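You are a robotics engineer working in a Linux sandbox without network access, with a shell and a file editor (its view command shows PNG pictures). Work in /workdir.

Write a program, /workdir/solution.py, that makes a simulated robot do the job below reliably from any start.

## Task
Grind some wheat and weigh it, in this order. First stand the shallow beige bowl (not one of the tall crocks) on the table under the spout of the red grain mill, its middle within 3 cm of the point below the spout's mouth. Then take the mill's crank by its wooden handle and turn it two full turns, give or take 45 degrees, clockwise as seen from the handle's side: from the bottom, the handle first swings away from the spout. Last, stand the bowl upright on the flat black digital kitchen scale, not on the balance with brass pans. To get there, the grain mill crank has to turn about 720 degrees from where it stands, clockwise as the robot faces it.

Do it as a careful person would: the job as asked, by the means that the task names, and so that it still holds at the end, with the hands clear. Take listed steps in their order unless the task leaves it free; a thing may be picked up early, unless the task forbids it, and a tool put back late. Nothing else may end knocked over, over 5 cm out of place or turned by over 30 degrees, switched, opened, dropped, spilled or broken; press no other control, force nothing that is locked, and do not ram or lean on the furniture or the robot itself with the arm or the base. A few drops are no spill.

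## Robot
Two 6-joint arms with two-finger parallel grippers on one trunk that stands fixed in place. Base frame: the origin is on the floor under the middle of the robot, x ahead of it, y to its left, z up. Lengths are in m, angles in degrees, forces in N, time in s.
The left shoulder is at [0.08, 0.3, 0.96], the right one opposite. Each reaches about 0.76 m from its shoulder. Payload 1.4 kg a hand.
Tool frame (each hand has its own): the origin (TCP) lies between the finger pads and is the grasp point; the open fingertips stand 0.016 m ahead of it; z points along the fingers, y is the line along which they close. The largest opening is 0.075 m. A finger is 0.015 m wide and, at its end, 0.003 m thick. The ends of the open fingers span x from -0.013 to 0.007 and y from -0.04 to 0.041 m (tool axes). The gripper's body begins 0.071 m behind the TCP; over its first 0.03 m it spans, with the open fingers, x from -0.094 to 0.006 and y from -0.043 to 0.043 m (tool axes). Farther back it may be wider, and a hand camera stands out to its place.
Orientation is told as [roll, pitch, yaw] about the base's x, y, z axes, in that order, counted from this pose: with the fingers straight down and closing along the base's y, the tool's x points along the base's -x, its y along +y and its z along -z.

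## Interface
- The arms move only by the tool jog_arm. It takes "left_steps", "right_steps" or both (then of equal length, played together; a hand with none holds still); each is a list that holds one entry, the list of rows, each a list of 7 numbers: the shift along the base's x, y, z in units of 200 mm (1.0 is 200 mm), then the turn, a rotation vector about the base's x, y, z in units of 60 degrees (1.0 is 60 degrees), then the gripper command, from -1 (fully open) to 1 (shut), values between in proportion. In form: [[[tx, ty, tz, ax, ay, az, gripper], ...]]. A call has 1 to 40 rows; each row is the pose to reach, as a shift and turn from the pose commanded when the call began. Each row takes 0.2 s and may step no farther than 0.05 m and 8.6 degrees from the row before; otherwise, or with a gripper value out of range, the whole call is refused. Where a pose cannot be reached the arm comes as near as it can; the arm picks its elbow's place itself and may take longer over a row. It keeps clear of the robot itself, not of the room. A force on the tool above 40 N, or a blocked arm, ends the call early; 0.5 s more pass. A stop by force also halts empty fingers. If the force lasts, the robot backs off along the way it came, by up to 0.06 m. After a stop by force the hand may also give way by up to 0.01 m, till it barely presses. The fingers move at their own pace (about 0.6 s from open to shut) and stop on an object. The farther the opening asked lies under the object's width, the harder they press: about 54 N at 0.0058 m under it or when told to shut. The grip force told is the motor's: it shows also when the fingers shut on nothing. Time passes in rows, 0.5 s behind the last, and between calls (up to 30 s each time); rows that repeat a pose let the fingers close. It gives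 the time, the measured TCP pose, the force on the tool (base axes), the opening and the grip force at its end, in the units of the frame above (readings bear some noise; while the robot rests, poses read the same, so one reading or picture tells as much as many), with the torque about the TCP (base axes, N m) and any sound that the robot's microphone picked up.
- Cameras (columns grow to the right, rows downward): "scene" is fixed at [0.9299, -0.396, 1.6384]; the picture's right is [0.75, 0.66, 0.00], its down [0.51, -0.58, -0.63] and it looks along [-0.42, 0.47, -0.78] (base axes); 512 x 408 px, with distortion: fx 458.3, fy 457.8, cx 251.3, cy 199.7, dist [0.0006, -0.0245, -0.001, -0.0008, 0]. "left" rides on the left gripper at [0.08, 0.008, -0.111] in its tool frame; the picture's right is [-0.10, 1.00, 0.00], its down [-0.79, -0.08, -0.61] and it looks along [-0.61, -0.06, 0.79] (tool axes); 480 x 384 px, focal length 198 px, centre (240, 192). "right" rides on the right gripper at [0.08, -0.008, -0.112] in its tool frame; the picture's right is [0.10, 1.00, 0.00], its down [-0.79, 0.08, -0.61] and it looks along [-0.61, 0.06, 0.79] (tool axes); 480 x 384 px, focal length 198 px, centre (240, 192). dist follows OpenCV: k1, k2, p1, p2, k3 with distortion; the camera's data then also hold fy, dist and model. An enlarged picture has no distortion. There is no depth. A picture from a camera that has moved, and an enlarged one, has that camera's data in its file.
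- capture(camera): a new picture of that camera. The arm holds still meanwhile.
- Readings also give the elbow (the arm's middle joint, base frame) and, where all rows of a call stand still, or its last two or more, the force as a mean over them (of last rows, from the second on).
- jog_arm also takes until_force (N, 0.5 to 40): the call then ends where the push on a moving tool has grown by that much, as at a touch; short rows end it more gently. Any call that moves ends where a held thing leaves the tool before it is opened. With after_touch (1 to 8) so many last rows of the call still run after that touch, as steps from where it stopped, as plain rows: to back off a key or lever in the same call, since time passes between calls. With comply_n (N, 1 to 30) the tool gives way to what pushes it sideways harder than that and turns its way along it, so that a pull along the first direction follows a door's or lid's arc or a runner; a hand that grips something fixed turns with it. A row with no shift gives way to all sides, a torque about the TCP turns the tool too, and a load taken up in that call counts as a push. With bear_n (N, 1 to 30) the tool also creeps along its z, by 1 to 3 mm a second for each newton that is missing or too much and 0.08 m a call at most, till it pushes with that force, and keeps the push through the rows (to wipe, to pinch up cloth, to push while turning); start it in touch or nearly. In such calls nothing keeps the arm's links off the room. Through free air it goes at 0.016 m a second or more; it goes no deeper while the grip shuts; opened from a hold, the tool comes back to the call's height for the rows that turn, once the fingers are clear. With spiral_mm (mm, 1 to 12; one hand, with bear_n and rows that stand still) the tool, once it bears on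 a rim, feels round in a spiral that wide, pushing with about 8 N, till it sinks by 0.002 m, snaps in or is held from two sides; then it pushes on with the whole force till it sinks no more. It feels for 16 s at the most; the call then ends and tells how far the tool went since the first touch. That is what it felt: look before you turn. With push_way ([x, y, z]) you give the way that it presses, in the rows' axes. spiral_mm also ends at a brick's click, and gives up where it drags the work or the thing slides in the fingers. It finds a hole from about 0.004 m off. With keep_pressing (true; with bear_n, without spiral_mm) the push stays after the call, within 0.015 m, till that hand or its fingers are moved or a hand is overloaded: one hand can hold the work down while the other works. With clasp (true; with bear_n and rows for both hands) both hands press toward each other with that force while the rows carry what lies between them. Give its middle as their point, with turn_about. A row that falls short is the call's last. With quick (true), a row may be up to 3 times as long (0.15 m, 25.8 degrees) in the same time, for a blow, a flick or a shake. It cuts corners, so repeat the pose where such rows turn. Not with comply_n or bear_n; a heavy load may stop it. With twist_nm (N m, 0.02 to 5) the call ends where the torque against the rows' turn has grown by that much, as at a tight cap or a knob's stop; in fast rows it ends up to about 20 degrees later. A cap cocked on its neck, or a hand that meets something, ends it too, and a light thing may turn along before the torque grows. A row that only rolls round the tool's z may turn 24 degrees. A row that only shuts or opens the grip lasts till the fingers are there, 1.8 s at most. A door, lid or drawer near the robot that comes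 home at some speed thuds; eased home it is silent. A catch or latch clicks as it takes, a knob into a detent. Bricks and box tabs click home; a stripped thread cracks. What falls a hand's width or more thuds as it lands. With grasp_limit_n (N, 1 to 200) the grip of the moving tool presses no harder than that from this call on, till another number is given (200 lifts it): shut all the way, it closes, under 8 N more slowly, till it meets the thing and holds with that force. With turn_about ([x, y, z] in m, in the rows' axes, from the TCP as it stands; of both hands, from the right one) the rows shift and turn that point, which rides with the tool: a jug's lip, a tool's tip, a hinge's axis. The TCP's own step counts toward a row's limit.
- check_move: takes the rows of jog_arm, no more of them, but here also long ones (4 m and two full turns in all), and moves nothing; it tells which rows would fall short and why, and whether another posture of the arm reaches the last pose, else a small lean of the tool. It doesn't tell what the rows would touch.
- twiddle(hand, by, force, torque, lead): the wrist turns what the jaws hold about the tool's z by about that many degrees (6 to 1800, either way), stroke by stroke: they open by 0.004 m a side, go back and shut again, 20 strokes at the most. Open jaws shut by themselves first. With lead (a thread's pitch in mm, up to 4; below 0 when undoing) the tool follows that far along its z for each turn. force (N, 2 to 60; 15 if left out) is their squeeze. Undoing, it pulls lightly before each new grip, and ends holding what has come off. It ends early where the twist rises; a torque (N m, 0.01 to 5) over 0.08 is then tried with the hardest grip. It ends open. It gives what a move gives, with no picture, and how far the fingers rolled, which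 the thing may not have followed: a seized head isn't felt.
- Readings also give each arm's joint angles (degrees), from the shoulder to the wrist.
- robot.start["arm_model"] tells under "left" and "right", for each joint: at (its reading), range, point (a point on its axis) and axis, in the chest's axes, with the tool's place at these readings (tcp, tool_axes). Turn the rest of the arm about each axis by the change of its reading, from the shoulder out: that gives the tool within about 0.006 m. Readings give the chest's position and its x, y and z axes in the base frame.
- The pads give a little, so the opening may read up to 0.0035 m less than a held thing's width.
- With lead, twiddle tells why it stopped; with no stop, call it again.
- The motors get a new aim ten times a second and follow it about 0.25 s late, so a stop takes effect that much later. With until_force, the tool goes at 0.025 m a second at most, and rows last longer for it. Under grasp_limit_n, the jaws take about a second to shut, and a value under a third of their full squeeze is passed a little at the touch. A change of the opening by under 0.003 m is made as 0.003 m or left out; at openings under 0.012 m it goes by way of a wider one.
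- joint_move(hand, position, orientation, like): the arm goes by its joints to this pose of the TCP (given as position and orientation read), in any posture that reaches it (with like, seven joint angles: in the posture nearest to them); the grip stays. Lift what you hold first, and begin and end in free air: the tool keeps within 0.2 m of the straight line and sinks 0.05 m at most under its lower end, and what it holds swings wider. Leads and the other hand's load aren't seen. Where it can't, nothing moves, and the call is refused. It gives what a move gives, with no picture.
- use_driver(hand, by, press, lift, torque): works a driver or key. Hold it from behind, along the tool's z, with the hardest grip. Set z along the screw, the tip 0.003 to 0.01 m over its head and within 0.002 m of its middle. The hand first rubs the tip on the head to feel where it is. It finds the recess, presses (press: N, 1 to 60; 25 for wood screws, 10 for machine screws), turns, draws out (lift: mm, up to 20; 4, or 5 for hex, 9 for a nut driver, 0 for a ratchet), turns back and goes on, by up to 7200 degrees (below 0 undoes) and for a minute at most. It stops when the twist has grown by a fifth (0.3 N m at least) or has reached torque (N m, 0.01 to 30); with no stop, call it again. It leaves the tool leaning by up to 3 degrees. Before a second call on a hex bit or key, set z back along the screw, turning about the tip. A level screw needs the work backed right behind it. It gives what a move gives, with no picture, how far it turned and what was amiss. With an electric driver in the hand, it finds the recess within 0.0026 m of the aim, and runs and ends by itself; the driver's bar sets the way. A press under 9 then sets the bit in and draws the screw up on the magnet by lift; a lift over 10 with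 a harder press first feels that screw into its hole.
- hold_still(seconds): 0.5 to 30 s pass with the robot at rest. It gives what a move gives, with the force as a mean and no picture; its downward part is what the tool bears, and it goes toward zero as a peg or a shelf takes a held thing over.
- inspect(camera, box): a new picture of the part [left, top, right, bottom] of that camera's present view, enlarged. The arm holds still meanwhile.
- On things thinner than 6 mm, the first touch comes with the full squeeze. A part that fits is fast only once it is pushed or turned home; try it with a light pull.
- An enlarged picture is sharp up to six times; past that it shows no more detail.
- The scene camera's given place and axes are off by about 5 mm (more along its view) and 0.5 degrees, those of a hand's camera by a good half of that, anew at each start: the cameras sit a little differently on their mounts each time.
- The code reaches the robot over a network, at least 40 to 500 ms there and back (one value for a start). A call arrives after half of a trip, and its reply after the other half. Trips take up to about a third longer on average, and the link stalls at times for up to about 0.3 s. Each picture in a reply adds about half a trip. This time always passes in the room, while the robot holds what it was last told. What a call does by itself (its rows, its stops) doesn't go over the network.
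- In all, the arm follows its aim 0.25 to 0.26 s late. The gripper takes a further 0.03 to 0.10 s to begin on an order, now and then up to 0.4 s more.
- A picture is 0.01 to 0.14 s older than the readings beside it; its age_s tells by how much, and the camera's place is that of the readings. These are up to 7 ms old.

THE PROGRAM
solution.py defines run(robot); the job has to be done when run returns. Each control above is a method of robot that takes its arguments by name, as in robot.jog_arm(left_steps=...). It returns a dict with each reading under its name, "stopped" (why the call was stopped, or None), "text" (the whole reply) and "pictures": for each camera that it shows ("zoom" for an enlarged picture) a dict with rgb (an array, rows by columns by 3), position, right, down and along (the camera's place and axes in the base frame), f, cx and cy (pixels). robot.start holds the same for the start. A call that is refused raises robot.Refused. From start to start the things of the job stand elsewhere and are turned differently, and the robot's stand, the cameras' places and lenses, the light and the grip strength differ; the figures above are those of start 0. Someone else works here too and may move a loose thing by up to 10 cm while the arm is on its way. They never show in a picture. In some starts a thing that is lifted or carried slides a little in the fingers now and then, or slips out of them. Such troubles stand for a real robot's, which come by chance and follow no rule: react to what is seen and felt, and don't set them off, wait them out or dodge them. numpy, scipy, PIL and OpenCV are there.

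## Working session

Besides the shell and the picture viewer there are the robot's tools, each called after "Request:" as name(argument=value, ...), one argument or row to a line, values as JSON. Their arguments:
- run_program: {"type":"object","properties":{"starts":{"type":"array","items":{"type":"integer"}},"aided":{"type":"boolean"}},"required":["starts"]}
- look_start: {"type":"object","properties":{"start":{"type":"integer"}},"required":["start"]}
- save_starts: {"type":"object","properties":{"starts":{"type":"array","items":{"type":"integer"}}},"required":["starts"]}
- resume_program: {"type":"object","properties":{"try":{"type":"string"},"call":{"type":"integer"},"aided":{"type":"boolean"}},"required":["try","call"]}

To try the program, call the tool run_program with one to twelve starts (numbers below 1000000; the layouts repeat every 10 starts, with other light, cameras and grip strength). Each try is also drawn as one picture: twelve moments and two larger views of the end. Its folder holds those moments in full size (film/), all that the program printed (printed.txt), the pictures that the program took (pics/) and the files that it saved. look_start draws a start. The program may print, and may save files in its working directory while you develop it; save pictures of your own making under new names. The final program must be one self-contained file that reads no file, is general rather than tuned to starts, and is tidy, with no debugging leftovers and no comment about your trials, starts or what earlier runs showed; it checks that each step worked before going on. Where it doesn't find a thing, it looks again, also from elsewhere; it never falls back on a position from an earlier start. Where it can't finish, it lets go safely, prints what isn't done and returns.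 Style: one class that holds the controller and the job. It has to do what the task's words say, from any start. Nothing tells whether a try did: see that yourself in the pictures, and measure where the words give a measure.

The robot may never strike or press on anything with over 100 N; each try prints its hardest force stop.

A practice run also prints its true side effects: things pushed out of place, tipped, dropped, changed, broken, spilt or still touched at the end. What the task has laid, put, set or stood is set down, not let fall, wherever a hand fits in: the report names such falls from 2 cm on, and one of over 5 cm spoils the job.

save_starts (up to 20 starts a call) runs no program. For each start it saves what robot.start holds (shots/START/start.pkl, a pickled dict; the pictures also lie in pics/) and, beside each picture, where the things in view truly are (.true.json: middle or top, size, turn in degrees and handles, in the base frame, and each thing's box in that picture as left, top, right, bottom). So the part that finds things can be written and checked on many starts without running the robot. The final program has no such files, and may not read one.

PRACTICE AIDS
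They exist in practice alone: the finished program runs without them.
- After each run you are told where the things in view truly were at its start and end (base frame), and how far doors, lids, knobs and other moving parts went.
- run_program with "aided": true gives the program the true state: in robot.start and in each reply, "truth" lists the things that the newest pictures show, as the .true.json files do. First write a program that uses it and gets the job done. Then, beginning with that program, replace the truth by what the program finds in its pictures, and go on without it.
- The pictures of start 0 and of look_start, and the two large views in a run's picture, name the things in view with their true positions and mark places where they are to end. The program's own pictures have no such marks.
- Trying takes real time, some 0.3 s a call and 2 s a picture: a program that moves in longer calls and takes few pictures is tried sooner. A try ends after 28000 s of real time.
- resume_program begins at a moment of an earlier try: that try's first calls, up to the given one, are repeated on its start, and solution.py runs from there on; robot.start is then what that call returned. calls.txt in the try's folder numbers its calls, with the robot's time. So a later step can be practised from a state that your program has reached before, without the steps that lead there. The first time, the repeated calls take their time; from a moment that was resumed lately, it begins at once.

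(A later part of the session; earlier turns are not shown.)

Request:
run_program(
  starts=[0,4,5,11,18,3],
  aided=true,
)

```text
start 0: the program ran to its end; ended at 1 s after 4 calls; force stops 0; side effects: none; picture: runs/002_start0/film.png
truly, at the start (base frame, m): flour bowl middle [0.735, 0.114, 0.871], turned 109.0 degrees; grain mill catching spot top [0.71, 0.185, 0.84], turned -90.0 degrees; grain mill crank middle [0.524, 0.31, 0.952], turned to -0.0 degrees (shut 0.0, open 360.0); kitchen scale pan top [0.676, -0.12, 0.858], turned 90.0 degrees; kitchen scale middle [0.694, -0.12, 0.849], turned 90.0 degrees; left balance tray middle [0.82, -0.355, 0.958], turned to 0.0 degrees (shut -12.0, open 12.0); kitchen scale tare button middle [0.78, -0.065, 0.859], slid to -0.0 (shut 0.0, open 0.002)
truly, at the end (base frame, m): flour bowl middle [0.735, 0.114, 0.871], turned 109.0 degrees; grain mill catching spot top [0.71, 0.185, 0.84], turned -90.0 degrees; grain mill crank middle [0.524, 0.31, 0.952], turned to -0.0 degrees (shut 0.0, open 360.0); kitchen scale pan top [0.676, -0.12, 0.858], turned 90.0 degrees; kitchen scale middle [0.694, -0.12, 0.849], turned 90.0 degrees; left balance tray middle [0.82, -0.355, 0.958], turned to 0.0 degrees (shut -12.0, open 12.0); kitchen scale tare button middle [0.78, -0.065, 0.859], slid to -0.0 (shut 0.0, open 0.002)
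truly, parts that move: grain mill crank turns from 0 (shut) to 360 (open) degrees: -0 at the start, -0 to -0 on the way, -0 at the end; left balance tray turns from -12 (shut) to 12 (open) degrees: 0 at the start, 0 to 0 on the way, 0 at the end; kitchen scale tare button slides from 0 (shut) to 2 (open) mm: -0 at the start, -0 to -0 on the way, -0 at the end
<class 'list'> [{'name': 'flour bowl', 'centre': [0.735, 0.114, 0.871], 'size': [0.15, 0.15, 0.061], 'yaw': 109.0, 'tilt': 0, 'foot_top_z': [0.84, 0.901]}, {'name': 'grain mill catching spot', 'top': [0.71, 0.185, 0.84], 'size': [0.12, 0.12], 'yaw': -90.0}]
mill [np.float64(231.00740463084657), np.float64(3.7582021501958565), np.float64(498.1876911658972), np.float64(217.50243137823634)] {'position': array([ 0.9299, -0.396 ,  1.6384]), 'right': array([0.7498, 0.6616, 0.    ]), 'down': array([ 0.5145, -0.5831, -0.6287]), 'along': array([-0.416 ,  0.4714, -0.7776]), 'f': 871.9, 'cx': 39.1, 'cy': 376.2, 'age_s': 0.12, 'rgb': (410, 512, 3)} ['stopped', 'text', '1.90 times; it has an f, cx and cy of its own', 'truth', 'pictures'] 1.90 times; it has an f, cx and cy of its own 1.6237413883209229
crank [np.float64(273.0704298808027), np.float64(67.44375105899391), np.float64(385.8869986375559), np.float64(157.69700606439653)] {'position': array([ 0.9299, -0.396 ,  1.6384]), 'right': array([0.7498, 0.6616, 0.    ]), 'down': array([ 0.5145, -0.5831, -0.6287]), 'along': array([-0.416 ,  0.4714, -0.7776]), 'f': 2084.2, 'cx': -97.8, 'cy': 604.0, 'age_s': 0.137, 'rgb': (410, 512, 3)} ['stopped', 'text', '4.55 times; it has an f, cx and cy of its own', 'truth', 'pictures'] 4.55 times; it has an f, cx and cy of its own 1.3133718967437744
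bowl [np.float64(284.3814265633878), np.float64(192.11708888706997), np.float64(409.16053242381395), np.float64(291.94037357541094)] {'position': array([ 0.9299, -0.396 ,  1.6384]), 'right': array([0.7498, 0.6616, 0.    ]), 'down': array([ 0.5145, -0.5831, -0.6287]), 'along': array([-0.416 ,  0.4714, -0.7776]), 'f': 1872.5, 'cx': -133.7, 'cy': 33.2, 'age_s': 0.13, 'rgb': (410, 512, 3)} ['stopped', 'text', '4.09 times; it has an f, cx and cy of its own', 'truth', 'pictures'] 4.09 times; it has an f, cx and cy of its own 1.4531114101409912
scale [np.float64(145.56541692135403), np.float64(229.0837867476543), np.float64(363.26490289785903), np.float64(403.2433755288583)] {'position': array([ 0.9299, -0.396 ,  1.6384]), 'right': array([0.7498, 0.6616, 0.    ]), 'down': array([ 0.5145, -0.5831, -0.6287]), 'along': array([-0.416 ,  0.4714, -0.7776]), 'f': 1073.1, 'cx': 249.3, 'cy': -68.7, 'age_s': 0.113, 'rgb': (410, 512, 3)} ['stopped', 'text', '2.34 times; it has an f, cx and cy of its own', 'truth', 'pictures'] 2.34 times; it has an f, cx and cy of its own 1.3176066875457764

start 4: the program ran to its end; ended at 0 s after 4 calls; force stops 0; side effects: none; picture: runs/002_start4/film.png
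truly, at the start (base frame, m): flour bowl middle [0.904, -0.306, 0.871], turned -161.0 degrees; grain mill catching spot top [0.704, -0.159, 0.84], turned -135.0 degrees; grain mill crank middle [0.66, 0.061, 0.952], turned to -0.0 degrees (shut 0.0, open 360.0); kitchen scale pan top [0.543, -0.337, 0.858], turned 45.0 degrees; kitchen scale middle [0.556, -0.349, 0.849], turned 45.0 degrees; kitchen scale tare button middle [0.655, -0.371, 0.859], slid to -0.0 (shut 0.0, open 0.002)
truly, at the end (base frame, m): flour bowl middle [0.904, -0.306, 0.871], turned -161.0 degrees; grain mill catching spot top [0.704, -0.159, 0.84], turned -135.0 degrees; grain mill crank middle [0.66, 0.061, 0.952], turned to -0.0 degrees (shut 0.0, open 360.0); kitchen scale pan top [0.543, -0.337, 0.858], turned 45.0 degrees; kitchen scale middle [0.556, -0.349, 0.849], turned 45.0 degrees; kitchen scale tare button middle [0.655, -0.371, 0.859], slid to -0.0 (shut 0.0, open 0.002)
truly, parts that move: grain mill crank turns from 0 (shut) to 360 (open) degrees: -0 at the start, -0 to -0 on the way, -0 at the end; kitchen scale tare button slides from 0 (shut) to 2 (open) mm: -0 at the start, -0 to -0 on the way, -0 at the end
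<class 'list'> [{'name': 'flour bowl', 'centre': [0.904, -0.306, 0.871], 'size': [0.15, 0.15, 0.061], 'yaw': -161.0, 'tilt': 0, 'foot_top_z': [0.84, 0.901]}, {'name': 'grain mill catching spot', 'top': [0.704, -0.159, 0.84], 'size': [0.12, 0.12], 'yaw': -135.0}]
mill [np.float64(127.92883537190295), np.float64(119.10605266800064), np.float64(487.1553619488794), np.float64(406.48727392958176)] {'position': array([1.1224, 0.1408, 1.5612]), 'right': array([-0.531 ,  0.8474,  0.    ]), 'down': array([ 0.5938,  0.372 , -0.7134]), 'along': array([-0.6046, -0.3788, -0.7007]), 'f': 622.2, 'cx': 175.8, 'cy': 114.5, 'age_s': 0.108, 'rgb': (410, 512, 3)} ['stopped', 'text', '1.41 times; it has an f, cx and cy of its own', 'truth', 'pictures'] 1.41 times; it has an f, cx and cy of its own 1.7757744789123535
crank [np.float64(275.3296139063556), np.float64(211.6996952771617), np.float64(427.78800793443077), np.float64(333.66641049962186)] {'position': array([1.1224, 0.1408, 1.5612]), 'right': array([-0.531 ,  0.8474,  0.    ]), 'down': array([ 0.5938,  0.372 , -0.7134]), 'along': array([-0.6046, -0.3788, -0.7007]), 'f': 1471.1, 'cx': -78.2, 'cy': -38.0, 'age_s': 0.131, 'rgb': (410, 512, 3)} ['stopped', 'text', '3.34 times; it has an f, cx and cy of its own', 'truth', 'pictures'] 3.34 times; it has an f, cx and cy of its own 1.2626898288726807
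bowl [np.float64(33.89750470502801), np.float64(253.81573925869884), np.float64(174.10365832954122), np.float64(365.9806621583094)] {'position': array([1.1224, 0.1408, 1.5612]), 'right': array([-0.531 ,  0.8474,  0.    ]), 'down': array([ 0.5938,  0.372 , -0.7134]), 'along': array([-0.6046, -0.3788, -0.7007]), 'f': 1591.0, 'cx': 791.3, 'cy': -192.2, 'age_s': 0.121, 'rgb': (410, 512, 3)} ['stopped', 'text', '3.61 times; it has an f, cx and cy of its own', 'truth', 'pictures'] 3.61 times; it has an f, cx and cy of its own 1.1899189949035645
scale [np.float64(116.58597029569681), np.float64(126.64176587097766), np.float64(288.0334224208361), np.float64(263.7997275710891)] {'position': array([1.1224, 0.1408, 1.5612]), 'right': array([-0.531 ,  0.8474,  0.    ]), 'down': array([ 0.5938,  0.372 , -0.7134]), 'along': array([-0.6046, -0.3788, -0.7007]), 'f': 1310.3, 'cx': 402.5, 'cy': 220.1, 'age_s': 0.11, 'rgb': (410, 512, 3)} ['stopped', 'text', '2.98 times; it has an f, cx and cy of its own', 'truth', 'pictures'] 2.98 times; it has an f, cx and cy of its own 1.2386322021484375

start 5: the program ran to its end; ended at 0 s after 4 calls; force stops 0; side effects: none; picture: runs/002_start5/film.png
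truly, at the start (base frame, m): flour bowl middle [0.728, -0.472, 0.871], turned -109.0 degrees; grain mill catching spot top [0.562, -0.301, 0.84], turned -135.0 degrees; grain mill crank middle [0.519, -0.081, 0.952], turned to -0.0 degrees (shut 0.0, open 360.0); kitchen scale pan top [0.406, -0.576, 0.858], turned 45.0 degrees; left balance tray middle [0.258, -0.76, 0.958], turned to 0.0 degrees (shut -12.0, open 12.0); kitchen scale middle [0.419, -0.588, 0.849], turned 45.0 degrees; kitchen balance middle [0.17, -0.849, 0.92], turned -135.0 degrees; utensil drawer middle [0.455, -0.516, 0.712], slid to 0.0 (shut 0.0, open 0.319); kitchen scale tare button middle [0.518, -0.61, 0.859], slid to -0.0 (shut 0.0, open 0.002)
truly, at the end (base frame, m): flour bowl middle [0.728, -0.472, 0.871], turned -109.0 degrees; grain mill catching spot top [0.562, -0.301, 0.84], turned -135.0 degrees; grain mill crank middle [0.519, -0.081, 0.952], turned to -0.0 degrees (shut 0.0, open 360.0); kitchen scale pan top [0.406, -0.576, 0.858], turned 45.0 degrees; left balance tray middle [0.258, -0.76, 0.958], turned to 0.0 degrees (shut -12.0, open 12.0); kitchen scale middle [0.419, -0.588, 0.849], turned 45.0 degrees; kitchen balance middle [0.17, -0.849, 0.92], turned -135.0 degrees; utensil drawer middle [0.455, -0.516, 0.712], slid to 0.0 (shut 0.0, open 0.319); kitchen scale tare button middle [0.518, -0.61, 0.859], slid to -0.0 (shut 0.0, open 0.002)
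truly, parts that move: grain mill crank turns from 0 (shut) to 360 (open) degrees: -0 at the start, -0 to -0 on the way, -0 at the end; left balance tray turns from -12 (shut) to 12 (open) degrees: 0 at the start, 0 to 0 on the way, 0 at the end; utensil drawer slides from 0 (shut) to 319 (open) mm: 0 at the start, 0 to 0 on the way, 0 at the end; kitchen scale tare button slides from 0 (shut) to 2 (open) mm: -0 at the start, -0 to -0 on the way, -0 at the end
<class 'list'> [{'name': 'flour bowl', 'centre': [0.728, -0.472, 0.871], 'size': [0.15, 0.15, 0.061], 'yaw': -109.0, 'tilt': 0, 'foot_top_z': [0.84, 0.901]}, {'name': 'grain mill catching spot', 'top': [0.562, -0.301, 0.84], 'size': [0.12, 0.12], 'yaw': -135.0}]
mill [np.float64(113.6780075994815), 0, np.float64(374.48630977853736), np.float64(186.17220056184237)] {'position': array([ 0.1497, -0.8382,  1.8314]), 'right': array([ 0.8355, -0.5494,  0.    ]), 'down': array([-0.4623, -0.703 , -0.5404]), 'along': array([ 0.2969,  0.4516, -0.8414]), 'f': 1045.4, 'cx': 270.9, 'cy': 414.2, 'age_s': 0.037, 'rgb': (410, 512, 3)} ['stopped', 'text', '1.96 times; it has an f, cx and cy of its own', 'truth', 'pictures'] 1.96 times; it has an f, cx and cy of its own 1.475006341934204
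crank [np.float64(151.9991014753479), np.float64(47.63905914563165), np.float64(265.4166203700469), np.float64(138.37307426139085)] {'position': array([ 0.1497, -0.8382,  1.8314]), 'right': array([ 0.8355, -0.5494,  0.    ]), 'down': array([-0.4623, -0.703 , -0.5404]), 'along': array([ 0.2969,  0.4516, -0.8414]), 'f': 2395.5, 'cx': 450.3, 'cy': 686.9, 'age_s': 0.027, 'rgb': (410, 512, 3)} ['stopped', 'text', '4.49 times; it has an f, cx and cy of its own', 'truth', 'pictures'] 4.49 times; it has an f, cx and cy of its own 0.905625581741333
bowl [np.float64(324.3644284315534), np.float64(150.46275086205668), np.float64(440.72434953385084), np.float64(243.55068774389463)] {'position': array([ 0.1497, -0.8382,  1.8314]), 'right': array([ 0.8355, -0.5494,  0.    ]), 'down': array([-0.4623, -0.703 , -0.5404]), 'along': array([ 0.2969,  0.4516, -0.8414]), 'f': 2340.4, 'cx': -318.7, 'cy': 218.5, 'age_s': 0.051, 'rgb': (410, 512, 3)} ['stopped', 'text', '4.39 times; it has an f, cx and cy of its own', 'truth', 'pictures'] 4.39 times; it has an f, cx and cy of its own 0.9068052768707275
scale [np.float64(192.5075825508416), np.float64(236.5569483388462), np.float64(401.62214275531096), np.float64(403.8485965024217)] {'position': array([ 0.1497, -0.8382,  1.8314]), 'right': array([ 0.8355, -0.5494,  0.    ]), 'down': array([-0.4623, -0.703 , -0.5404]), 'along': array([ 0.2969,  0.4516, -0.8414]), 'f': 1300.9, 'cx': 145.0, 'cy': -88.7, 'age_s': 0.041, 'rgb': (410, 512, 3)} ['stopped', 'text', '2.44 times; it has an f, cx and cy of its own', 'truth', 'pictures'] 2.44 times; it has an f, cx and cy of its own 0.8478963375091553

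start 11: the program ran to its end; ended at 0 s after 4 calls; force stops 0; side effects: none; picture: runs/002_start11/film.png
truly, at the start (base frame, m): flour bowl middle [0.669, 0.251, 0.871], turned -67.0 degrees; grain mill catching spot top [0.66, 0.335, 0.84], turned -90.0 degrees; grain mill crank middle [0.474, 0.46, 0.952], turned to -0.0 degrees (shut 0.0, open 360.0); kitchen scale pan top [0.615, 0.03, 0.858], turned 90.0 degrees; kitchen scale middle [0.633, 0.03, 0.849], turned 90.0 degrees; half kilo weight middle [0.63, -0.59, 0.87], turned -90.0 degrees; kitchen balance middle [0.77, -0.33, 0.92], turned -90.0 degrees; balance beam middle [0.77, -0.33, 0.921], turned to -0.0 degrees (shut -9.0, open 9.0); kitchen scale tare button middle [0.719, 0.085, 0.859], slid to -0.0 (shut 0.0, open 0.002); left balance tray middle [0.77, -0.205, 0.958], turned to 0.0 degrees (shut -12.0, open 12.0); right balance tray middle [0.77, -0.455, 0.958], turned to 0.0 degrees (shut -12.0, open 12.0); two hundred gram weight middle [0.63, -0.655, 0.862], turned -90.0 degrees; utensil drawer middle [0.736, 0.107, 0.712], slid to 0.0 (shut 0.0, open 0.319); tool drawer middle [0.736, -0.53, 0.712], slid to 0.0 (shut 0.0, open 0.319)
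truly, at the end (base frame, m): flour bowl middle [0.669, 0.251, 0.871], turned -67.0 degrees; grain mill catching spot top [0.66, 0.335, 0.84], turned -90.0 degrees; grain mill crank middle [0.474, 0.46, 0.952], turned to -0.0 degrees (shut 0.0, open 360.0); kitchen scale pan top [0.615, 0.03, 0.858], turned 90.0 degrees; kitchen scale middle [0.633, 0.03, 0.849], turned 90.0 degrees; half kilo weight middle [0.63, -0.59, 0.87], turned -90.0 degrees; kitchen balance middle [0.77, -0.33, 0.92], turned -90.0 degrees; balance beam middle [0.77, -0.33, 0.921], turned to -0.0 degrees (shut -9.0, open 9.0); kitchen scale tare button middle [0.719, 0.085, 0.859], slid to -0.0 (shut 0.0, open 0.002); left balance tray middle [0.77, -0.205, 0.958], turned to 0.0 degrees (shut -12.0, open 12.0); right balance tray middle [0.77, -0.455, 0.958], turned to 0.0 degrees (shut -12.0, open 12.0); two hundred gram weight middle [0.63, -0.655, 0.862], turned -90.0 degrees; utensil drawer middle [0.736, 0.107, 0.712], slid to 0.0 (shut 0.0, open 0.319); tool drawer middle [0.736, -0.53, 0.712], slid to 0.0 (shut 0.0, open 0.319)
truly, parts that move: grain mill crank turns from 0 (shut) to 360 (open) degrees: -0 at the start, -0 to -0 on the way, -0 at the end; balance beam turns from -9 (shut) to 9 (open) degrees: -0 at the start, -0 to -0 on the way, -0 at the end; kitchen scale tare button slides from 0 (shut) to 2 (open) mm: -0 at the start, -0 to -0 on the way, -0 at the end; left balance tray turns from -12 (shut) to 12 (open) degrees: 0 at the start, 0 to 0 on the way, 0 at the end; right balance tray turns from -12 (shut) to 12 (open) degrees: 0 at the start, 0 to 0 on the way, 0 at the end; utensil drawer slides from 0 (shut) to 319 (open) mm: 0 at the start, 0 to 0 on the way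, 0 at the end; tool drawer slides from 0 (shut) to 319 (open) mm: 0 at the start, 0 to 0 on the way, 0 at the end
<class 'list'> [{'name': 'flour bowl', 'centre': [0.669, 0.251, 0.871], 'size': [0.15, 0.15, 0.061], 'yaw': -67.0, 'tilt': 0, 'foot_top_z': [0.84, 0.901]}, {'name': 'grain mill catching spot', 'top': [0.66, 0.335, 0.84], 'size': [0.12, 0.12], 'yaw': -90.0}]
mill [np.float64(43.45594291643755), np.float64(110.13593080698723), 512, 408] {'position': array([0.7864, 0.7497, 1.489 ]), 'right': array([-0.8617,  0.5075,  0.    ]), 'down': array([ 0.3318,  0.5633, -0.7567]), 'along': array([-0.384 , -0.652 , -0.6538]), 'f': 559.8, 'cx': 226.7, 'cy': 179.8, 'age_s': 0.099, 'rgb': (410, 512, 3)} ['stopped', 'text', '1.09 times; it has an f, cx and cy of its own', 'truth', 'pictures'] 1.09 times; it has an f, cx and cy of its own 1.4381163120269775
crank [np.float64(239.36907263342647), np.float64(224.16052946815478), np.float64(439.6670849615163), np.float64(384.3989393306266)] {'position': array([0.7864, 0.7497, 1.489 ]), 'right': array([-0.8617,  0.5075,  0.    ]), 'down': array([ 0.3318,  0.5633, -0.7567]), 'along': array([-0.384 , -0.652 , -0.6538]), 'f': 1311.7, 'cx': 31.7, 'cy': -62.1, 'age_s': 0.085, 'rgb': (410, 512, 3)} ['stopped', 'text', '2.55 times; it has an f, cx and cy of its own', 'truth', 'pictures'] 2.55 times; it has an f, cx and cy of its own 1.0311617851257324
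bowl [np.float64(67.10721058621506), np.float64(231.4730695544675), np.float64(233.39021017396237), np.float64(364.49946922466535)] {'position': array([0.7864, 0.7497, 1.489 ]), 'right': array([-0.8617,  0.5075,  0.    ]), 'down': array([ 0.3318,  0.5633, -0.7567]), 'along': array([-0.384 , -0.652 , -0.6538]), 'f': 1580.2, 'cx': 566.9, 'cy': -96.3, 'age_s': 0.081, 'rgb': (410, 512, 3)} ['stopped', 'text', '3.07 times; it has an f, cx and cy of its own', 'truth', 'pictures'] 3.07 times; it has an f, cx and cy of its own 0.8819437026977539
scale [np.float64(15.686572373022145), np.float64(127.87439804475476), np.float64(233.31166982892137), np.float64(301.97447600947413)] {'position': array([0.7864, 0.7497, 1.489 ]), 'right': array([-0.8617,  0.5075,  0.    ]), 'down': array([ 0.3318,  0.5633, -0.7567]), 'along': array([-0.384 , -0.652 , -0.6538]), 'f': 1208.5, 'cx': 554.7, 'cy': 170.7, 'age_s': 0.101, 'rgb': (410, 512, 3)} ['stopped', 'text', '2.35 times; it has an f, cx and cy of its own', 'truth', 'pictures'] 2.35 times; it has an f, cx and cy of its own 0.8560271263122559

start 18: the program ran to its end; ended at 1 s after 4 calls; force stops 0; side effects: none; picture: runs/002_start18/film.png
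truly, at the start (base frame, m): flour bowl middle [0.767, 0.143, 0.871], turned 175.0 degrees; grain mill catching spot top [0.71, 0.185, 0.84], turned -90.0 degrees; grain mill crank middle [0.524, 0.31, 0.952], turned to -0.0 degrees (shut 0.0, open 360.0); kitchen scale pan top [0.648, -0.12, 0.858], turned 90.0 degrees; kitchen scale middle [0.666, -0.12, 0.849], turned 90.0 degrees; kitchen scale tare button middle [0.752, -0.065, 0.859], slid to -0.0 (shut 0.0, open 0.002); left balance tray middle [0.82, -0.355, 0.958], turned to 0.0 degrees (shut -12.0, open 12.0)
truly, at the end (base frame, m): flour bowl middle [0.767, 0.143, 0.871], turned 175.0 degrees; grain mill catching spot top [0.71, 0.185, 0.84], turned -90.0 degrees; grain mill crank middle [0.524, 0.31, 0.952], turned to -0.0 degrees (shut 0.0, open 360.0); kitchen scale pan top [0.648, -0.12, 0.858], turned 90.0 degrees; kitchen scale middle [0.666, -0.12, 0.849], turned 90.0 degrees; kitchen scale tare button middle [0.752, -0.065, 0.859], slid to -0.0 (shut 0.0, open 0.002); left balance tray middle [0.82, -0.355, 0.958], turned to 0.0 degrees (shut -12.0, open 12.0)
truly, parts that move: grain mill crank turns from 0 (shut) to 360 (open) degrees: -0 at the start, -0 to -0 on the way, -0 at the end; kitchen scale tare button slides from 0 (shut) to 2 (open) mm: -0 at the start, -0 to -0 on the way, -0 at the end; left balance tray turns from -12 (shut) to 12 (open) degrees: 0 at the start, 0 to 0 on the way, 0 at the end
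<class 'list'> [{'name': 'flour bowl', 'centre': [0.767, 0.143, 0.871], 'size': [0.15, 0.15, 0.061], 'yaw': 175.0, 'tilt': 0, 'foot_top_z': [0.84, 0.901]}, {'name': 'grain mill catching spot', 'top': [0.71, 0.185, 0.84], 'size': [0.12, 0.12], 'yaw': -90.0}]
mill [np.float64(130.0198639793403), 0, np.float64(413.3908552208774), np.float64(218.08658344090532)] {'position': array([ 0.3913, -0.6287,  1.5466]), 'right': array([ 0.9809, -0.1947,  0.    ]), 'down': array([-0.1206, -0.6076, -0.785 ]), 'along': array([ 0.1528,  0.77  , -0.6194]), 'f': 1009.5, 'cx': 219.2, 'cy': 368.9, 'age_s': 0.083, 'rgb': (410, 512, 3)} ['stopped', 'text', '1.81 times; it has an f, cx and cy of its own', 'truth', 'pictures'] 1.81 times; it has an f, cx and cy of its own 1.796163558959961
crank [np.float64(168.30823547245149), np.float64(80.47200072607804), np.float64(294.92286110137445), np.float64(181.7637012292164)] {'position': array([ 0.3913, -0.6287,  1.5466]), 'right': array([ 0.9809, -0.1947,  0.    ]), 'down': array([-0.1206, -0.6076, -0.785 ]), 'along': array([ 0.1528,  0.77  , -0.6194]), 'f': 2263.2, 'cx': 338.2, 'cy': 485.5, 'age_s': 0.083, 'rgb': (410, 512, 3)} ['stopped', 'text', '4.05 times; it has an f, cx and cy of its own', 'truth', 'pictures'] 4.05 times; it has an f, cx and cy of its own 1.3424062728881836
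bowl [np.float64(299.96442306603245), np.float64(155.95335070208594), np.float64(430.3982792935797), np.float64(260.3004356841238)] {'position': array([ 0.3913, -0.6287,  1.5466]), 'right': array([ 0.9809, -0.1947,  0.    ]), 'down': array([-0.1206, -0.6076, -0.785 ]), 'along': array([ 0.1528,  0.77  , -0.6194]), 'f': 2172.6, 'cx': -185.1, 'cy': 174.1, 'age_s': 0.083, 'rgb': (410, 512, 3)} ['stopped', 'text', '3.89 times; it has an f, cx and cy of its own', 'truth', 'pictures'] 3.89 times; it has an f, cx and cy of its own 1.169769287109375
scale [np.float64(232.21810716883743), np.float64(228.97741933911516), np.float64(490.1629158505306), 408] {'position': array([ 0.3913, -0.6287,  1.5466]), 'right': array([ 0.9809, -0.1947,  0.    ]), 'down': array([-0.1206, -0.6076, -0.785 ]), 'along': array([ 0.1528,  0.77  , -0.6194]), 'f': 1103.4, 'cx': 38.1, 'cy': -8.2, 'age_s': 0.094, 'rgb': (410, 512, 3)} ['stopped', 'text', '1.98 times; it has an f, cx and cy of its own', 'truth', 'pictures'] 1.98 times; it has an f, cx and cy of its own 1.4624533653259277

start 3: the program ran to its end; ended at 0 s after 4 calls; force stops 0; side effects: none; picture: runs/002_start3/film.png
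truly, at the start (base frame, m): flour bowl middle [0.721, -0.156, 0.871], turned -167.0 degrees; grain mill catching spot top [0.704, -0.088, 0.84], turned -135.0 degrees; grain mill crank middle [0.66, 0.132, 0.952], turned to -0.0 degrees (shut 0.0, open 360.0); kitchen scale pan top [0.536, -0.273, 0.858], turned 45.0 degrees; kitchen scale middle [0.549, -0.286, 0.849], turned 45.0 degrees; kitchen scale tare button middle [0.648, -0.308, 0.859], slid to -0.0 (shut 0.0, open 0.002); left balance tray middle [0.4, -0.548, 0.958], turned to 0.0 degrees (shut -12.0, open 12.0); utensil drawer middle [0.596, -0.304, 0.712], slid to 0.0 (shut 0.0, open 0.319); kitchen balance middle [0.311, -0.636, 0.92], turned -135.0 degrees
truly, at the end (base frame, m): flour bowl middle [0.721, -0.156, 0.871], turned -167.0 degrees; grain mill catching spot top [0.704, -0.088, 0.84], turned -135.0 degrees; grain mill crank middle [0.66, 0.132, 0.952], turned to -0.0 degrees (shut 0.0, open 360.0); kitchen scale pan top [0.536, -0.273, 0.858], turned 45.0 degrees; kitchen scale middle [0.549, -0.286, 0.849], turned 45.0 degrees; kitchen scale tare button middle [0.648, -0.308, 0.859], slid to -0.0 (shut 0.0, open 0.002); left balance tray middle [0.4, -0.548, 0.958], turned to 0.0 degrees (shut -12.0, open 12.0); utensil drawer middle [0.596, -0.304, 0.712], slid to 0.0 (shut 0.0, open 0.319); kitchen balance middle [0.311, -0.636, 0.92], turned -135.0 degrees
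truly, parts that move: grain mill crank turns from 0 (shut) to 360 (open) degrees: -0 at the start, -0 to -0 on the way, -0 at the end; kitchen scale tare button slides from 0 (shut) to 2 (open) mm: -0 at the start, -0 to -0 on the way, -0 at the end; left balance tray turns from -12 (shut) to 12 (open) degrees: 0 at the start, 0 to 0 on the way, 0 at the end; utensil drawer slides from 0 (shut) to 319 (open) mm: 0 at the start, 0 to 0 on the way, 0 at the end
<class 'list'> [{'name': 'flour bowl', 'centre': [0.721, -0.156, 0.871], 'size': [0.15, 0.15, 0.061], 'yaw': -167.0, 'tilt': 0, 'foot_top_z': [0.84, 0.901]}, {'name': 'grain mill catching spot', 'top': [0.704, -0.088, 0.84], 'size': [0.12, 0.12], 'yaw': -135.0}]
mill [np.float64(192.86679450313335), np.float64(1.3954680908110362), np.float64(497.38909100654377), np.float64(245.01330529353936)] {'position': array([ 0.6995, -0.5498,  1.6742]), 'right': array([0.9725, 0.233 , 0.    ]), 'down': array([ 0.1952, -0.8149, -0.5458]), 'along': array([-0.1272,  0.5308, -0.8379]), 'f': 805.4, 'cx': 99.2, 'cy': 333.3, 'age_s': 0.105, 'rgb': (410, 512, 3)} ['stopped', 'text', '1.67 times; it has an f, cx and cy of its own', 'truth', 'pictures'] 1.67 times; it has an f, cx and cy of its own 1.5535593032836914
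crank [np.float64(252.54826651503905), np.float64(63.57286113292819), np.float64(379.41751288550495), np.float64(165.0682582293009)] {'position': array([ 0.6995, -0.5498,  1.6742]), 'right': array([0.9725, 0.233 , 0.    ]), 'down': array([ 0.1952, -0.8149, -0.5458]), 'along': array([-0.1272,  0.5308, -0.8379]), 'f': 1933.6, 'cx': -1.9, 'cy': 548.9, 'age_s': 0.129, 'rgb': (410, 512, 3)} ['stopped', 'text', '4.01 times; it has an f, cx and cy of its own', 'truth', 'pictures'] 4.01 times; it has an f, cx and cy of its own 1.1246247291564941
bowl [np.float64(244.5365022341976), np.float64(211.58437108607123), np.float64(381.60646023876023), np.float64(321.2403374897213)] {'position': array([ 0.6995, -0.5498,  1.6742]), 'right': array([0.9725, 0.233 , 0.    ]), 'down': array([ 0.1952, -0.8149, -0.5458]), 'along': array([-0.1272,  0.5308, -0.8379]), 'f': 1789.0, 'cx': 28.3, 'cy': -42.1, 'age_s': 0.109, 'rgb': (410, 512, 3)} ['stopped', 'text', '3.71 times; it has an f, cx and cy of its own', 'truth', 'pictures'] 3.71 times; it has an f, cx and cy of its own 0.9173283576965332
scale [np.float64(89.82846389503212), np.float64(225.79763765669864), np.float64(316.53802966086255), np.float64(407.165290269363)] {'position': array([ 0.6995, -0.5498,  1.6742]), 'right': array([0.9725, 0.233 , 0.    ]), 'down': array([ 0.1952, -0.8149, -0.5458]), 'along': array([-0.1272,  0.5308, -0.8379]), 'f': 1079.8, 'cx': 365.3, 'cy': -56.9, 'age_s': 0.133, 'rgb': (410, 512, 3)} ['stopped', 'text', '2.24 times; it has an f, cx and cy of its own', 'truth', 'pictures'] 2.24 times; it has an f, cx and cy of its own 1.2037384510040283
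```

```bash
cd /workdir; ls runs/002_start0 runs/002_start0/pics; python3 -c "
import pickle,numpy as np,cv2
S=[0,4,5,11,18,3]
O=[pickle.load(open(f'runs/002_start{s}/out.pkl','rb')) for s in S]
for n in ['mill','crank','bowl','scale']:
    a=[o[n]['pictures']['zoom']['rgb'] for o in O]
    cv2.imwrite(f'pics/z_{n}.png',np.vstack([np.hstack(a[:3]),np.hstack(a[3:])])[:,:,::-1])
"
```

```text
runs/002_start0:
calls.txt
film
film.png
out.pkl
pics
printed.txt
solution.py

runs/002_start0/pics:
000_left.json
000_left.png
000_right.json
000_right.png
000_scene.json
000_scene.png
001_zoom.json
001_zoom.png
002_zoom.json
002_zoom.png
003_zoom.json
003_zoom.png
004_zoom.json
004_zoom.png
```

View /workdir/pics/z_mill.png

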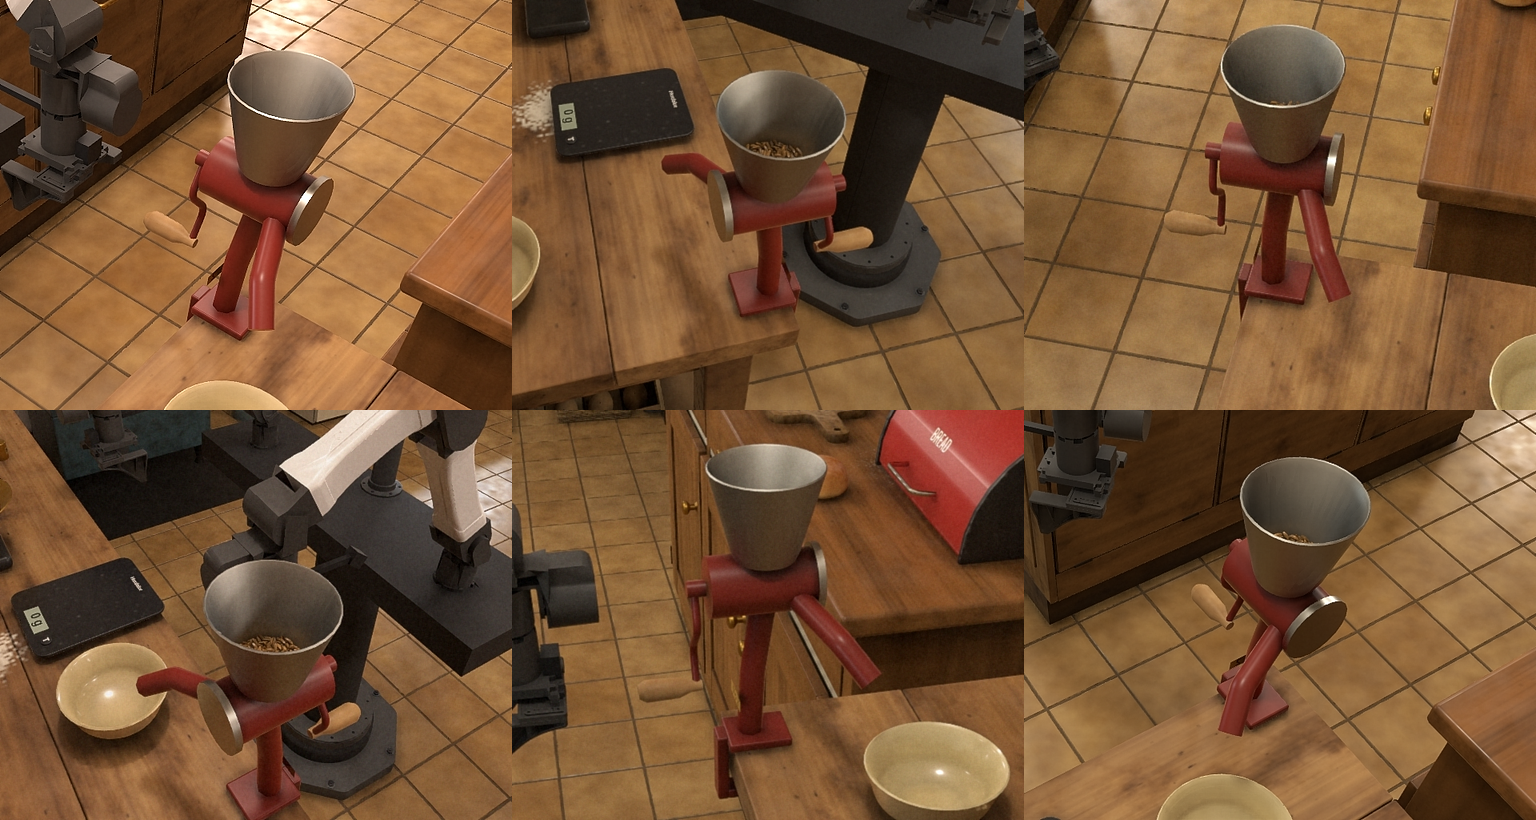

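View /workdir/pics/z_crank.png

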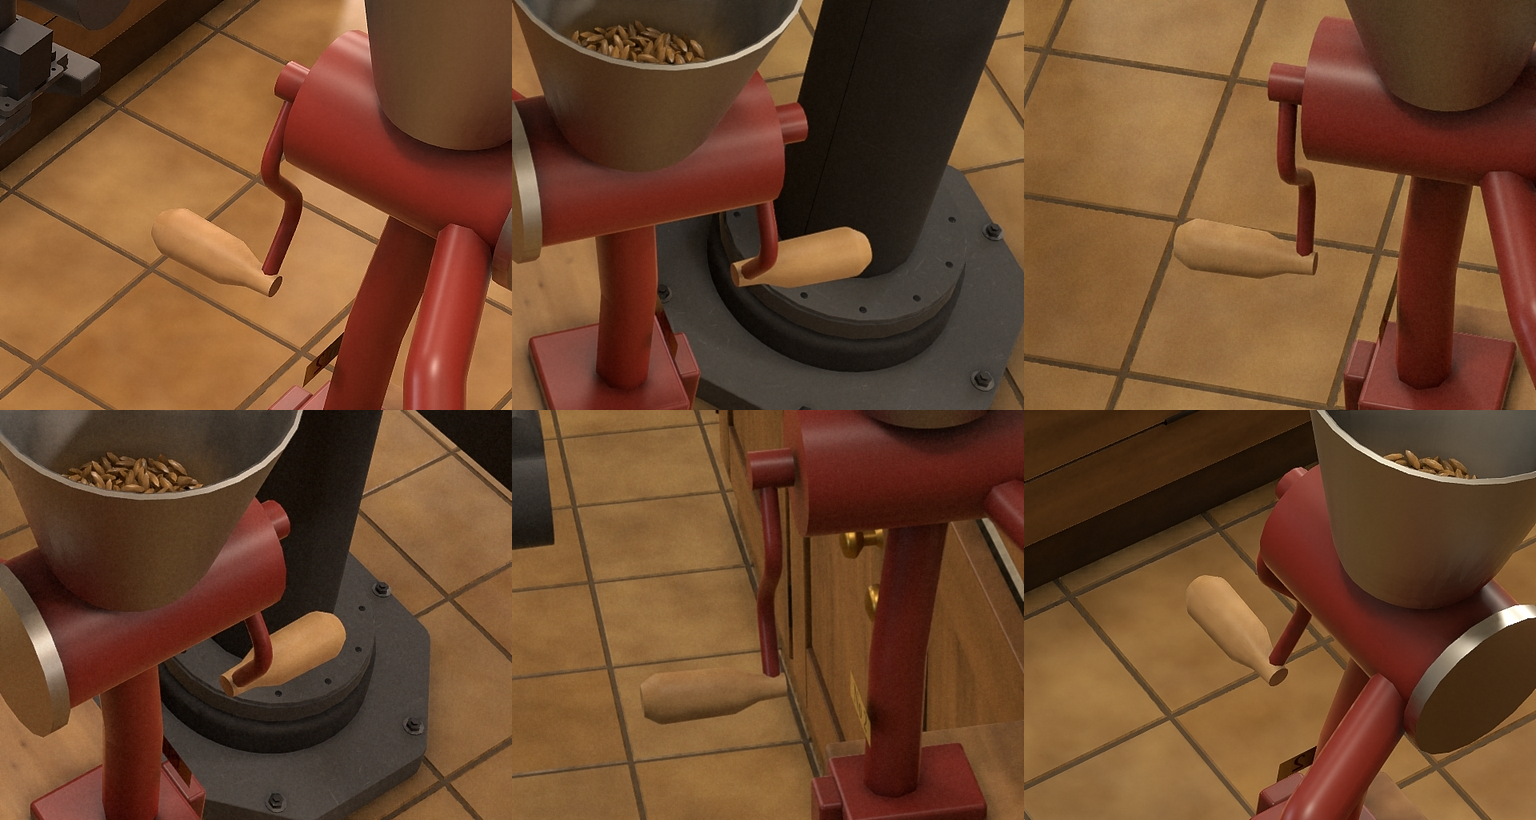

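View /workdir/pics/z_bowl.png

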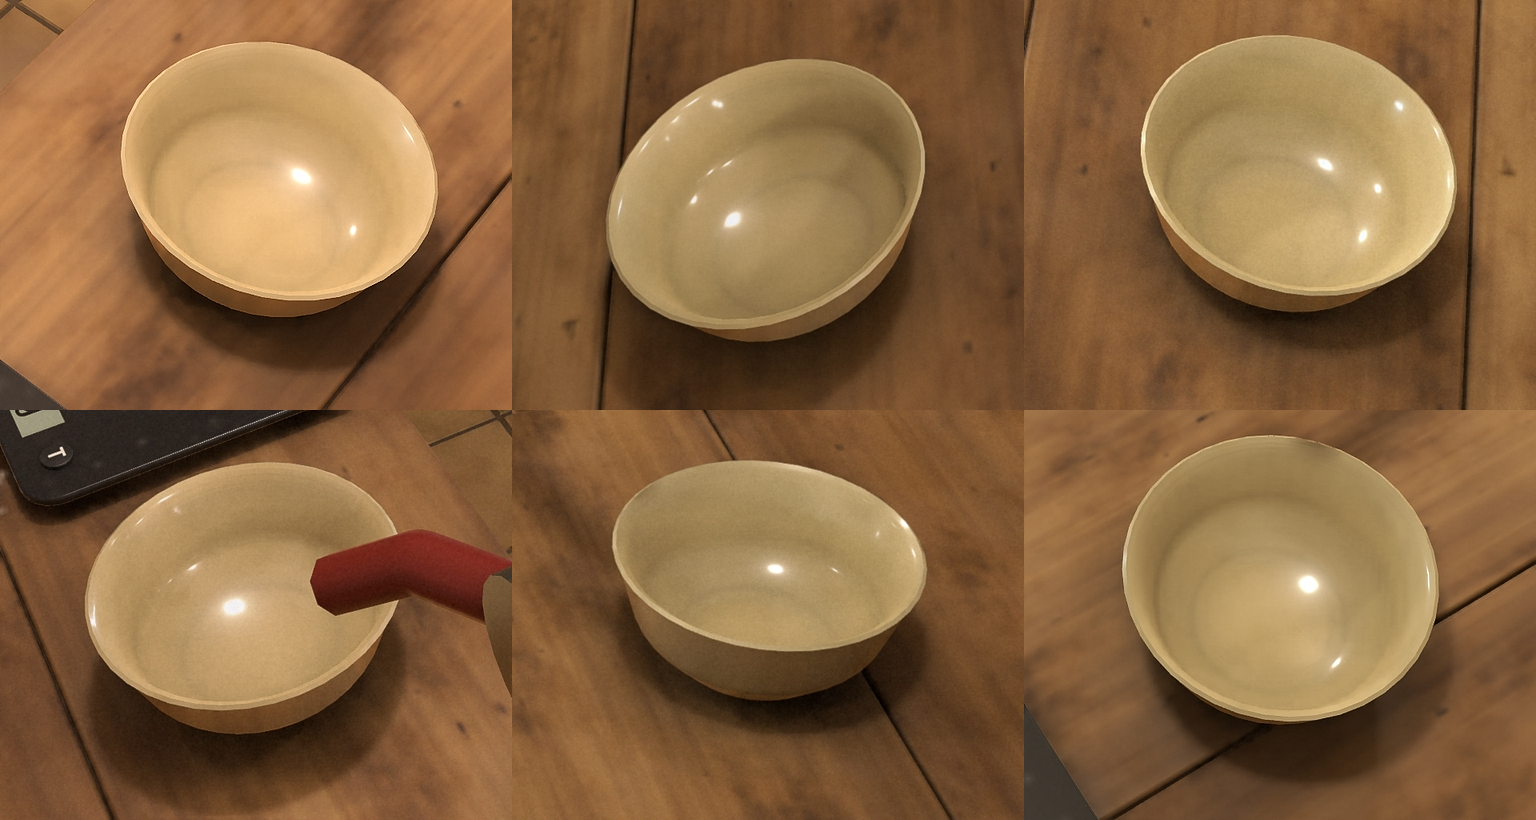

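```bash
mkdir -p /workdir/dev; cd /workdir/dev; cat > kin.py <<'EOF'
import numpy as np
from scipy.spatial.transform import Rotation as Rot
DOWN = np.diag([-1.0, 1.0, -1.0])
def tool_rot(rpy):
    return Rot.from_euler('xyz', rpy, degrees=True).as_matrix() @ DOWN
def tool_rpy(R):
    return Rot.from_matrix(R @ DOWN).as_euler('xyz', degrees=True)
def unit(v):
    v = np.asarray(v, float); return v / np.linalg.norm(v, axis=-1, keepdims=True)
def fk_model(m, q, chest=np.array([0, 0, 0.96])):
    R = np.eye(3); t = np.zeros(3)
    for i in range(7):
        a = np.array(m['axis'][i])
        if not a.any(): continue
        r = Rot.from_rotvec(unit(a) * np.radians(q[i] - m['at'][i])).as_matrix(); p = np.array(m['point'][i])
        t = R @ (p - r @ p) + t; R = R @ r
    return R @ np.array(m['tcp']) + t + chest, R @ np.array(m['tool_axes']).T
L1, L2, L3, L4, OFF, BEND = 0.264, 0.2522, 0.074, 0.1664, 0.0438, 13.77
def ik(side, P, R):
    """side +1 left, -1 right. returns q (..,6) and reach slack"""
    P = np.asarray(P, float); x, y, z = R[..., 0], R[..., 1], R[..., 2]
    W = P - L4 * z - OFF * x - [0.06, 0.3 * side, 0.96]
    h = np.arctan2(W[..., 1], W[..., 0]); c, s = np.cos(h), np.sin(h)
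    o = np.zeros_like(c); u = np.stack([c, s, o], -1); n = np.stack([-s, c, o], -1)
    zn = (z * n).sum(-1); zu = (z * u).sum(-1)
    pitch = np.arctan2(zu, z[..., 2]); pitch = np.where(pitch < -np.pi / 2, pitch + 2 * np.pi, pitch)
    r = np.hypot(W[..., 0], W[..., 1]) - 0.02 - L3 * np.sin(pitch); v = W[..., 2] - L3 * np.cos(pitch)
    d = np.hypot(r, v)
    e = np.arccos(np.clip((d * d - L1 * L1 - L2 * L2) / (2 * L1 * L2), -1, 1))
    q2 = np.arctan2(r, v) - np.arctan2(L2 * np.sin(e), L1 + L2 * np.cos(e))
    q4 = e + np.radians(BEND)
    x0 = u * np.cos(pitch)[..., None] + np.stack([o, o, -np.sin(pitch)], -1)
    y0 = np.cross(z, x0)
    roll = np.arctan2((x * y0).sum(-1), (x * x0).sum(-1))
    q = np.degrees(np.stack([-side * h, q2, q4, pitch - q2 - q4, np.pi / 2 + side * np.arcsin(np.clip(zn, -1, 1)), -side * roll], -1))
    return q, L1 + L2 - d
if __name__ == '__main__':
    import pickle
    for i in [0, 4, 5, 6]:
        d = pickle.load(open(f'../shots/{i}/start.pkl', 'rb'))
        for h, s in (('left', 1), ('right', -1)):
            print(ik(s, d[h + '_position'], tool_rot(d[h + '_orientation']))[0].round(1), d[h + '_joint angles'])
            q = [20, 30, 0, 80, 10, 60, 40]
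            print('   ', ik(s, *fk_model(d['arm_model'][h], q))[0].round(1))
EOF
python3 kin.py
```

```text
[  0.2   7.8 118.3  53.8  89.5  -0.2] [0.1, 7.9, 0.0, 118.2, 53.8, 89.5, -0.3]
    [20.  30.  80.1 10.  60.  40. ]
[-0.2 26.7 93.3 59.6 89.7 -0.3] [-0.2, 26.7, 0.0, 93.3, 59.6, 89.7, -0.3]
    [20.  30.  80.1  9.9 60.  40. ]
[42.3 13.3 83.7 82.7 89.7 42.1] [42.2, 13.3, 0.0, 83.8, 82.6, 89.7, 42.0]
    [20.  30.  80.1 10.  60.  40. ]
[25.9  6.6 91.7 81.4 90.3 25.8] [25.9, 6.6, 0.0, 91.6, 81.4, 90.3, 25.8]
    [20.  29.9 80.1  9.9 60.  40. ]
[-0.2 26.7 93.2 59.5 89.6 -0.2] [-0.3, 26.7, 0.0, 93.2, 59.6, 89.6, -0.3]
    [20.  30.  80.1 10.  60.  40. ]
[-59.    6.1 120.7  53.6  90.6 -58.8] [-58.9, 6.1, 0.0, 120.8, 53.5, 90.6, -58.8]
    [20.  30.  80.1 10.  60.  40. ]
[43.9 16.9 79.3 84.1 90.4 43.7] [43.8, 16.9, 0.0, 79.3, 84.1, 90.3, 43.6]
    [20.  30.  80.1 10.  60.  40. ]
[-41.5   3.1  95.2  80.8  90.8 -41.4] [-41.4, 3.1, 0.0, 95.2, 80.8, 90.7, -41.4]
    [20.  30.  80.1 10.  60.  40. ]
```

```bash
cd /workdir/dev; cat > base.py <<'EOF'
import pickle, time
class Dev:
    def __init__(s, robot):
        s.r = robot; s.last = robot.start; s.grip = {'left': -1.0, 'right': -1.0}; s.log = []
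        s.T = {t['name']: t for t in robot.start.get('truth', [])}
    def pose(s, h):
        return np.array(s.last[h + '_position']), tool_rot(s.last[h + '_orientation'])
    def note(s, tag, rep, h=None):
        if 'left_position' in rep: s.last = rep
        s.log.append((tag, rep))
        if h:
            print(tag, 't', rep['t'], rep['stopped'], 'P', rep[h + '_position'], 'O', rep[h + '_orientation'], 'F', rep[h + '_contact_force'], 'M', rep[h + '_moment'], 'w', rep[h + '_grip_width'], rep[h + '_finger_force'], list(rep.get('pictures', {})))
        return rep
    def rows(s, h, path, grip=None, tag='rows', origin=None, **kw):
        P0, R0 = origin or s.pose(h)
        if grip is not None: s.grip[h] = grip
        rows = [[*((P - P0) / 0.2), *(Rot.from_matrix(R @ R0.T).as_rotvec(degrees=True) / 60), s.grip[h]] for P, R in path]
        return s.note(tag, s.r.jog_arm(**{h + '_steps': [[[float(v) for v in r] for r in rows]]}, **kw), h)
    def move(s, h, P, R=None, grip=None, step=0.03, tag='move', **kw):
        P0, R0 = s.pose(h); P = np.array(P, float); R = R0 if R is None else R
        w = Rot.from_matrix(R @ R0.T).as_rotvec()
        n = int(max(1, np.ceil(np.linalg.norm(P - P0) / step), np.ceil(np.degrees(np.linalg.norm(w)) / 7)))
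        return s.rows(h, [(P0 + (P - P0) * k / n, Rot.from_rotvec(w * k / n).as_matrix() @ R0) for k in range(1, n + 1)], grip, tag, **kw)
    def setgrip(s, h, g, **kw):
        return s.rows(h, [s.pose(h)], g, 'grip', **kw)
    def zoom(s, X, r, tag='zoom'):
        p = s.r.start['pictures']['scene']; d = np.asarray(X) - p['position']; z = d @ p['along']
        u, v = p['cx'] + p['f'] * (d @ p['right']) / z, p['cy'] + p['f'] * (d @ p['down']) / z; h = r * p['f'] / z
        box = [max(0, u - h * 1.25), max(0, v - h), min(512, u + h * 1.25), min(408, v + h)]
        rep = s.r.inspect(camera='scene', box=[int(b) for b in box]); rep = dict(rep); rep['state'] = {k: v for k, v in s.last.items() if k != 'pictures'}
        return s.note(tag, rep)
    def cap(s, cam, tag='cap'):
        rep = dict(s.r.capture(camera=cam)); rep['state'] = {k: v for k, v in s.last.items() if k != 'pictures'}
        return s.note(tag, rep)
    def save(s):
        pickle.dump(s.log, open('log.pkl', 'wb'))
def frame(z, y):
    z = unit(z); y = unit(np.asarray(y, float) - z * (z @ np.asarray(y, float))); return np.column_stack([np.cross(y, z), y, z])
EOF
cat > mk.sh <<'EOF'
#!/bin/bash
cd /workdir/dev
( sed '/^if __name__/,$d' kin.py; cat base.py; cat $1 ) > ../solution.py
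python3 -m py_compile ../solution.py
EOF
chmod +x mk.sh
cat > e1.py <<'EOF'
def run(robot):
    d = Dev(robot)
    try:
        cam = robot.start['pictures']['scene']
        h = 'right'
        P, R = d.pose(h)
        rep = d.move(h, P + [0, 0, 0.15]); print(rep['text']); print(list(rep))
        C = np.array([0.6, -0.02, 1.12])
        view = unit(C - 0.1 * cam['right'] - cam['position'])
        z = unit(cam['right'] - view * (view @ cam['right']))
        for name, y in [('side', -view), ('top', np.cross(z, view))]:
            R = frame(z, y)
            if abs(ik(-1, C, R)[0][5]) > 110: R = frame(z, -y)
            print(ik(-1, C, R))
            d.move(h, C, R); d.move(h, C, R)
            d.zoom(C - 0.1 * z, 0.14, name); d.zoom(C - 0.04 * z, 0.07, name)
            if name == 'top':
                d.setgrip(h, 1.0); d.zoom(C - 0.04 * z, 0.07, 'shut'); d.cap(h, 'shutcam'); d.setgrip(h, -1.0)
            d.zoom(C - 0.3 * z, 0.3, name)
        h = 'left'
        c = d.T['grain mill crank']; a = np.array(c['axis']); piv = np.array(c['pivot']); H = np.array(c['handles'][0])
        R = frame(a * np.cos(np.radians(35)) - [0, 0, np.sin(np.radians(35))], np.cross([0, 0, 1], a))
        d.move(h, H - 0.08 * R[:, 2] + [0, 0, 0.02], R); d.move(h, H - 0.08 * R[:, 2], R); d.cap(h)
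        d.move(h, H, R, step=0.015); d.move(h, H, R); d.cap(h); d.zoom(H, 0.12)
        d.setgrip(h, 1.0, grasp_limit_n=25); d.cap(h); d.zoom(H, 0.08)
        side = np.cross([0, 0, 1], a)
        at = lambda th: piv - 0.053 * a + 0.12 * (np.sin(th) * side - np.cos(th) * np.array([0, 0, 1]))
        for k in range(8):
            d.rows(h, [(at(np.radians(45 * k + j * 45 / 6)), R) for j in range(1, 7)], origin=(at(np.radians(45 * k)), R), tag='turn')
            rep = d.cap(h); print([t['now'] for t in rep['truth'] if t['name'] == 'grain mill crank'], at(np.radians(45 * k + 45)).round(4))
            if d.last['stopped']: break
        d.zoom(H, 0.2)
        d.setgrip(h, -1.0); d.move(h, d.pose(h)[0] - 0.08 * R[:, 2]); d.cap('scene')
    finally:
        d.save()
EOF
./mk.sh e1.py
```

```text
(no output)
```

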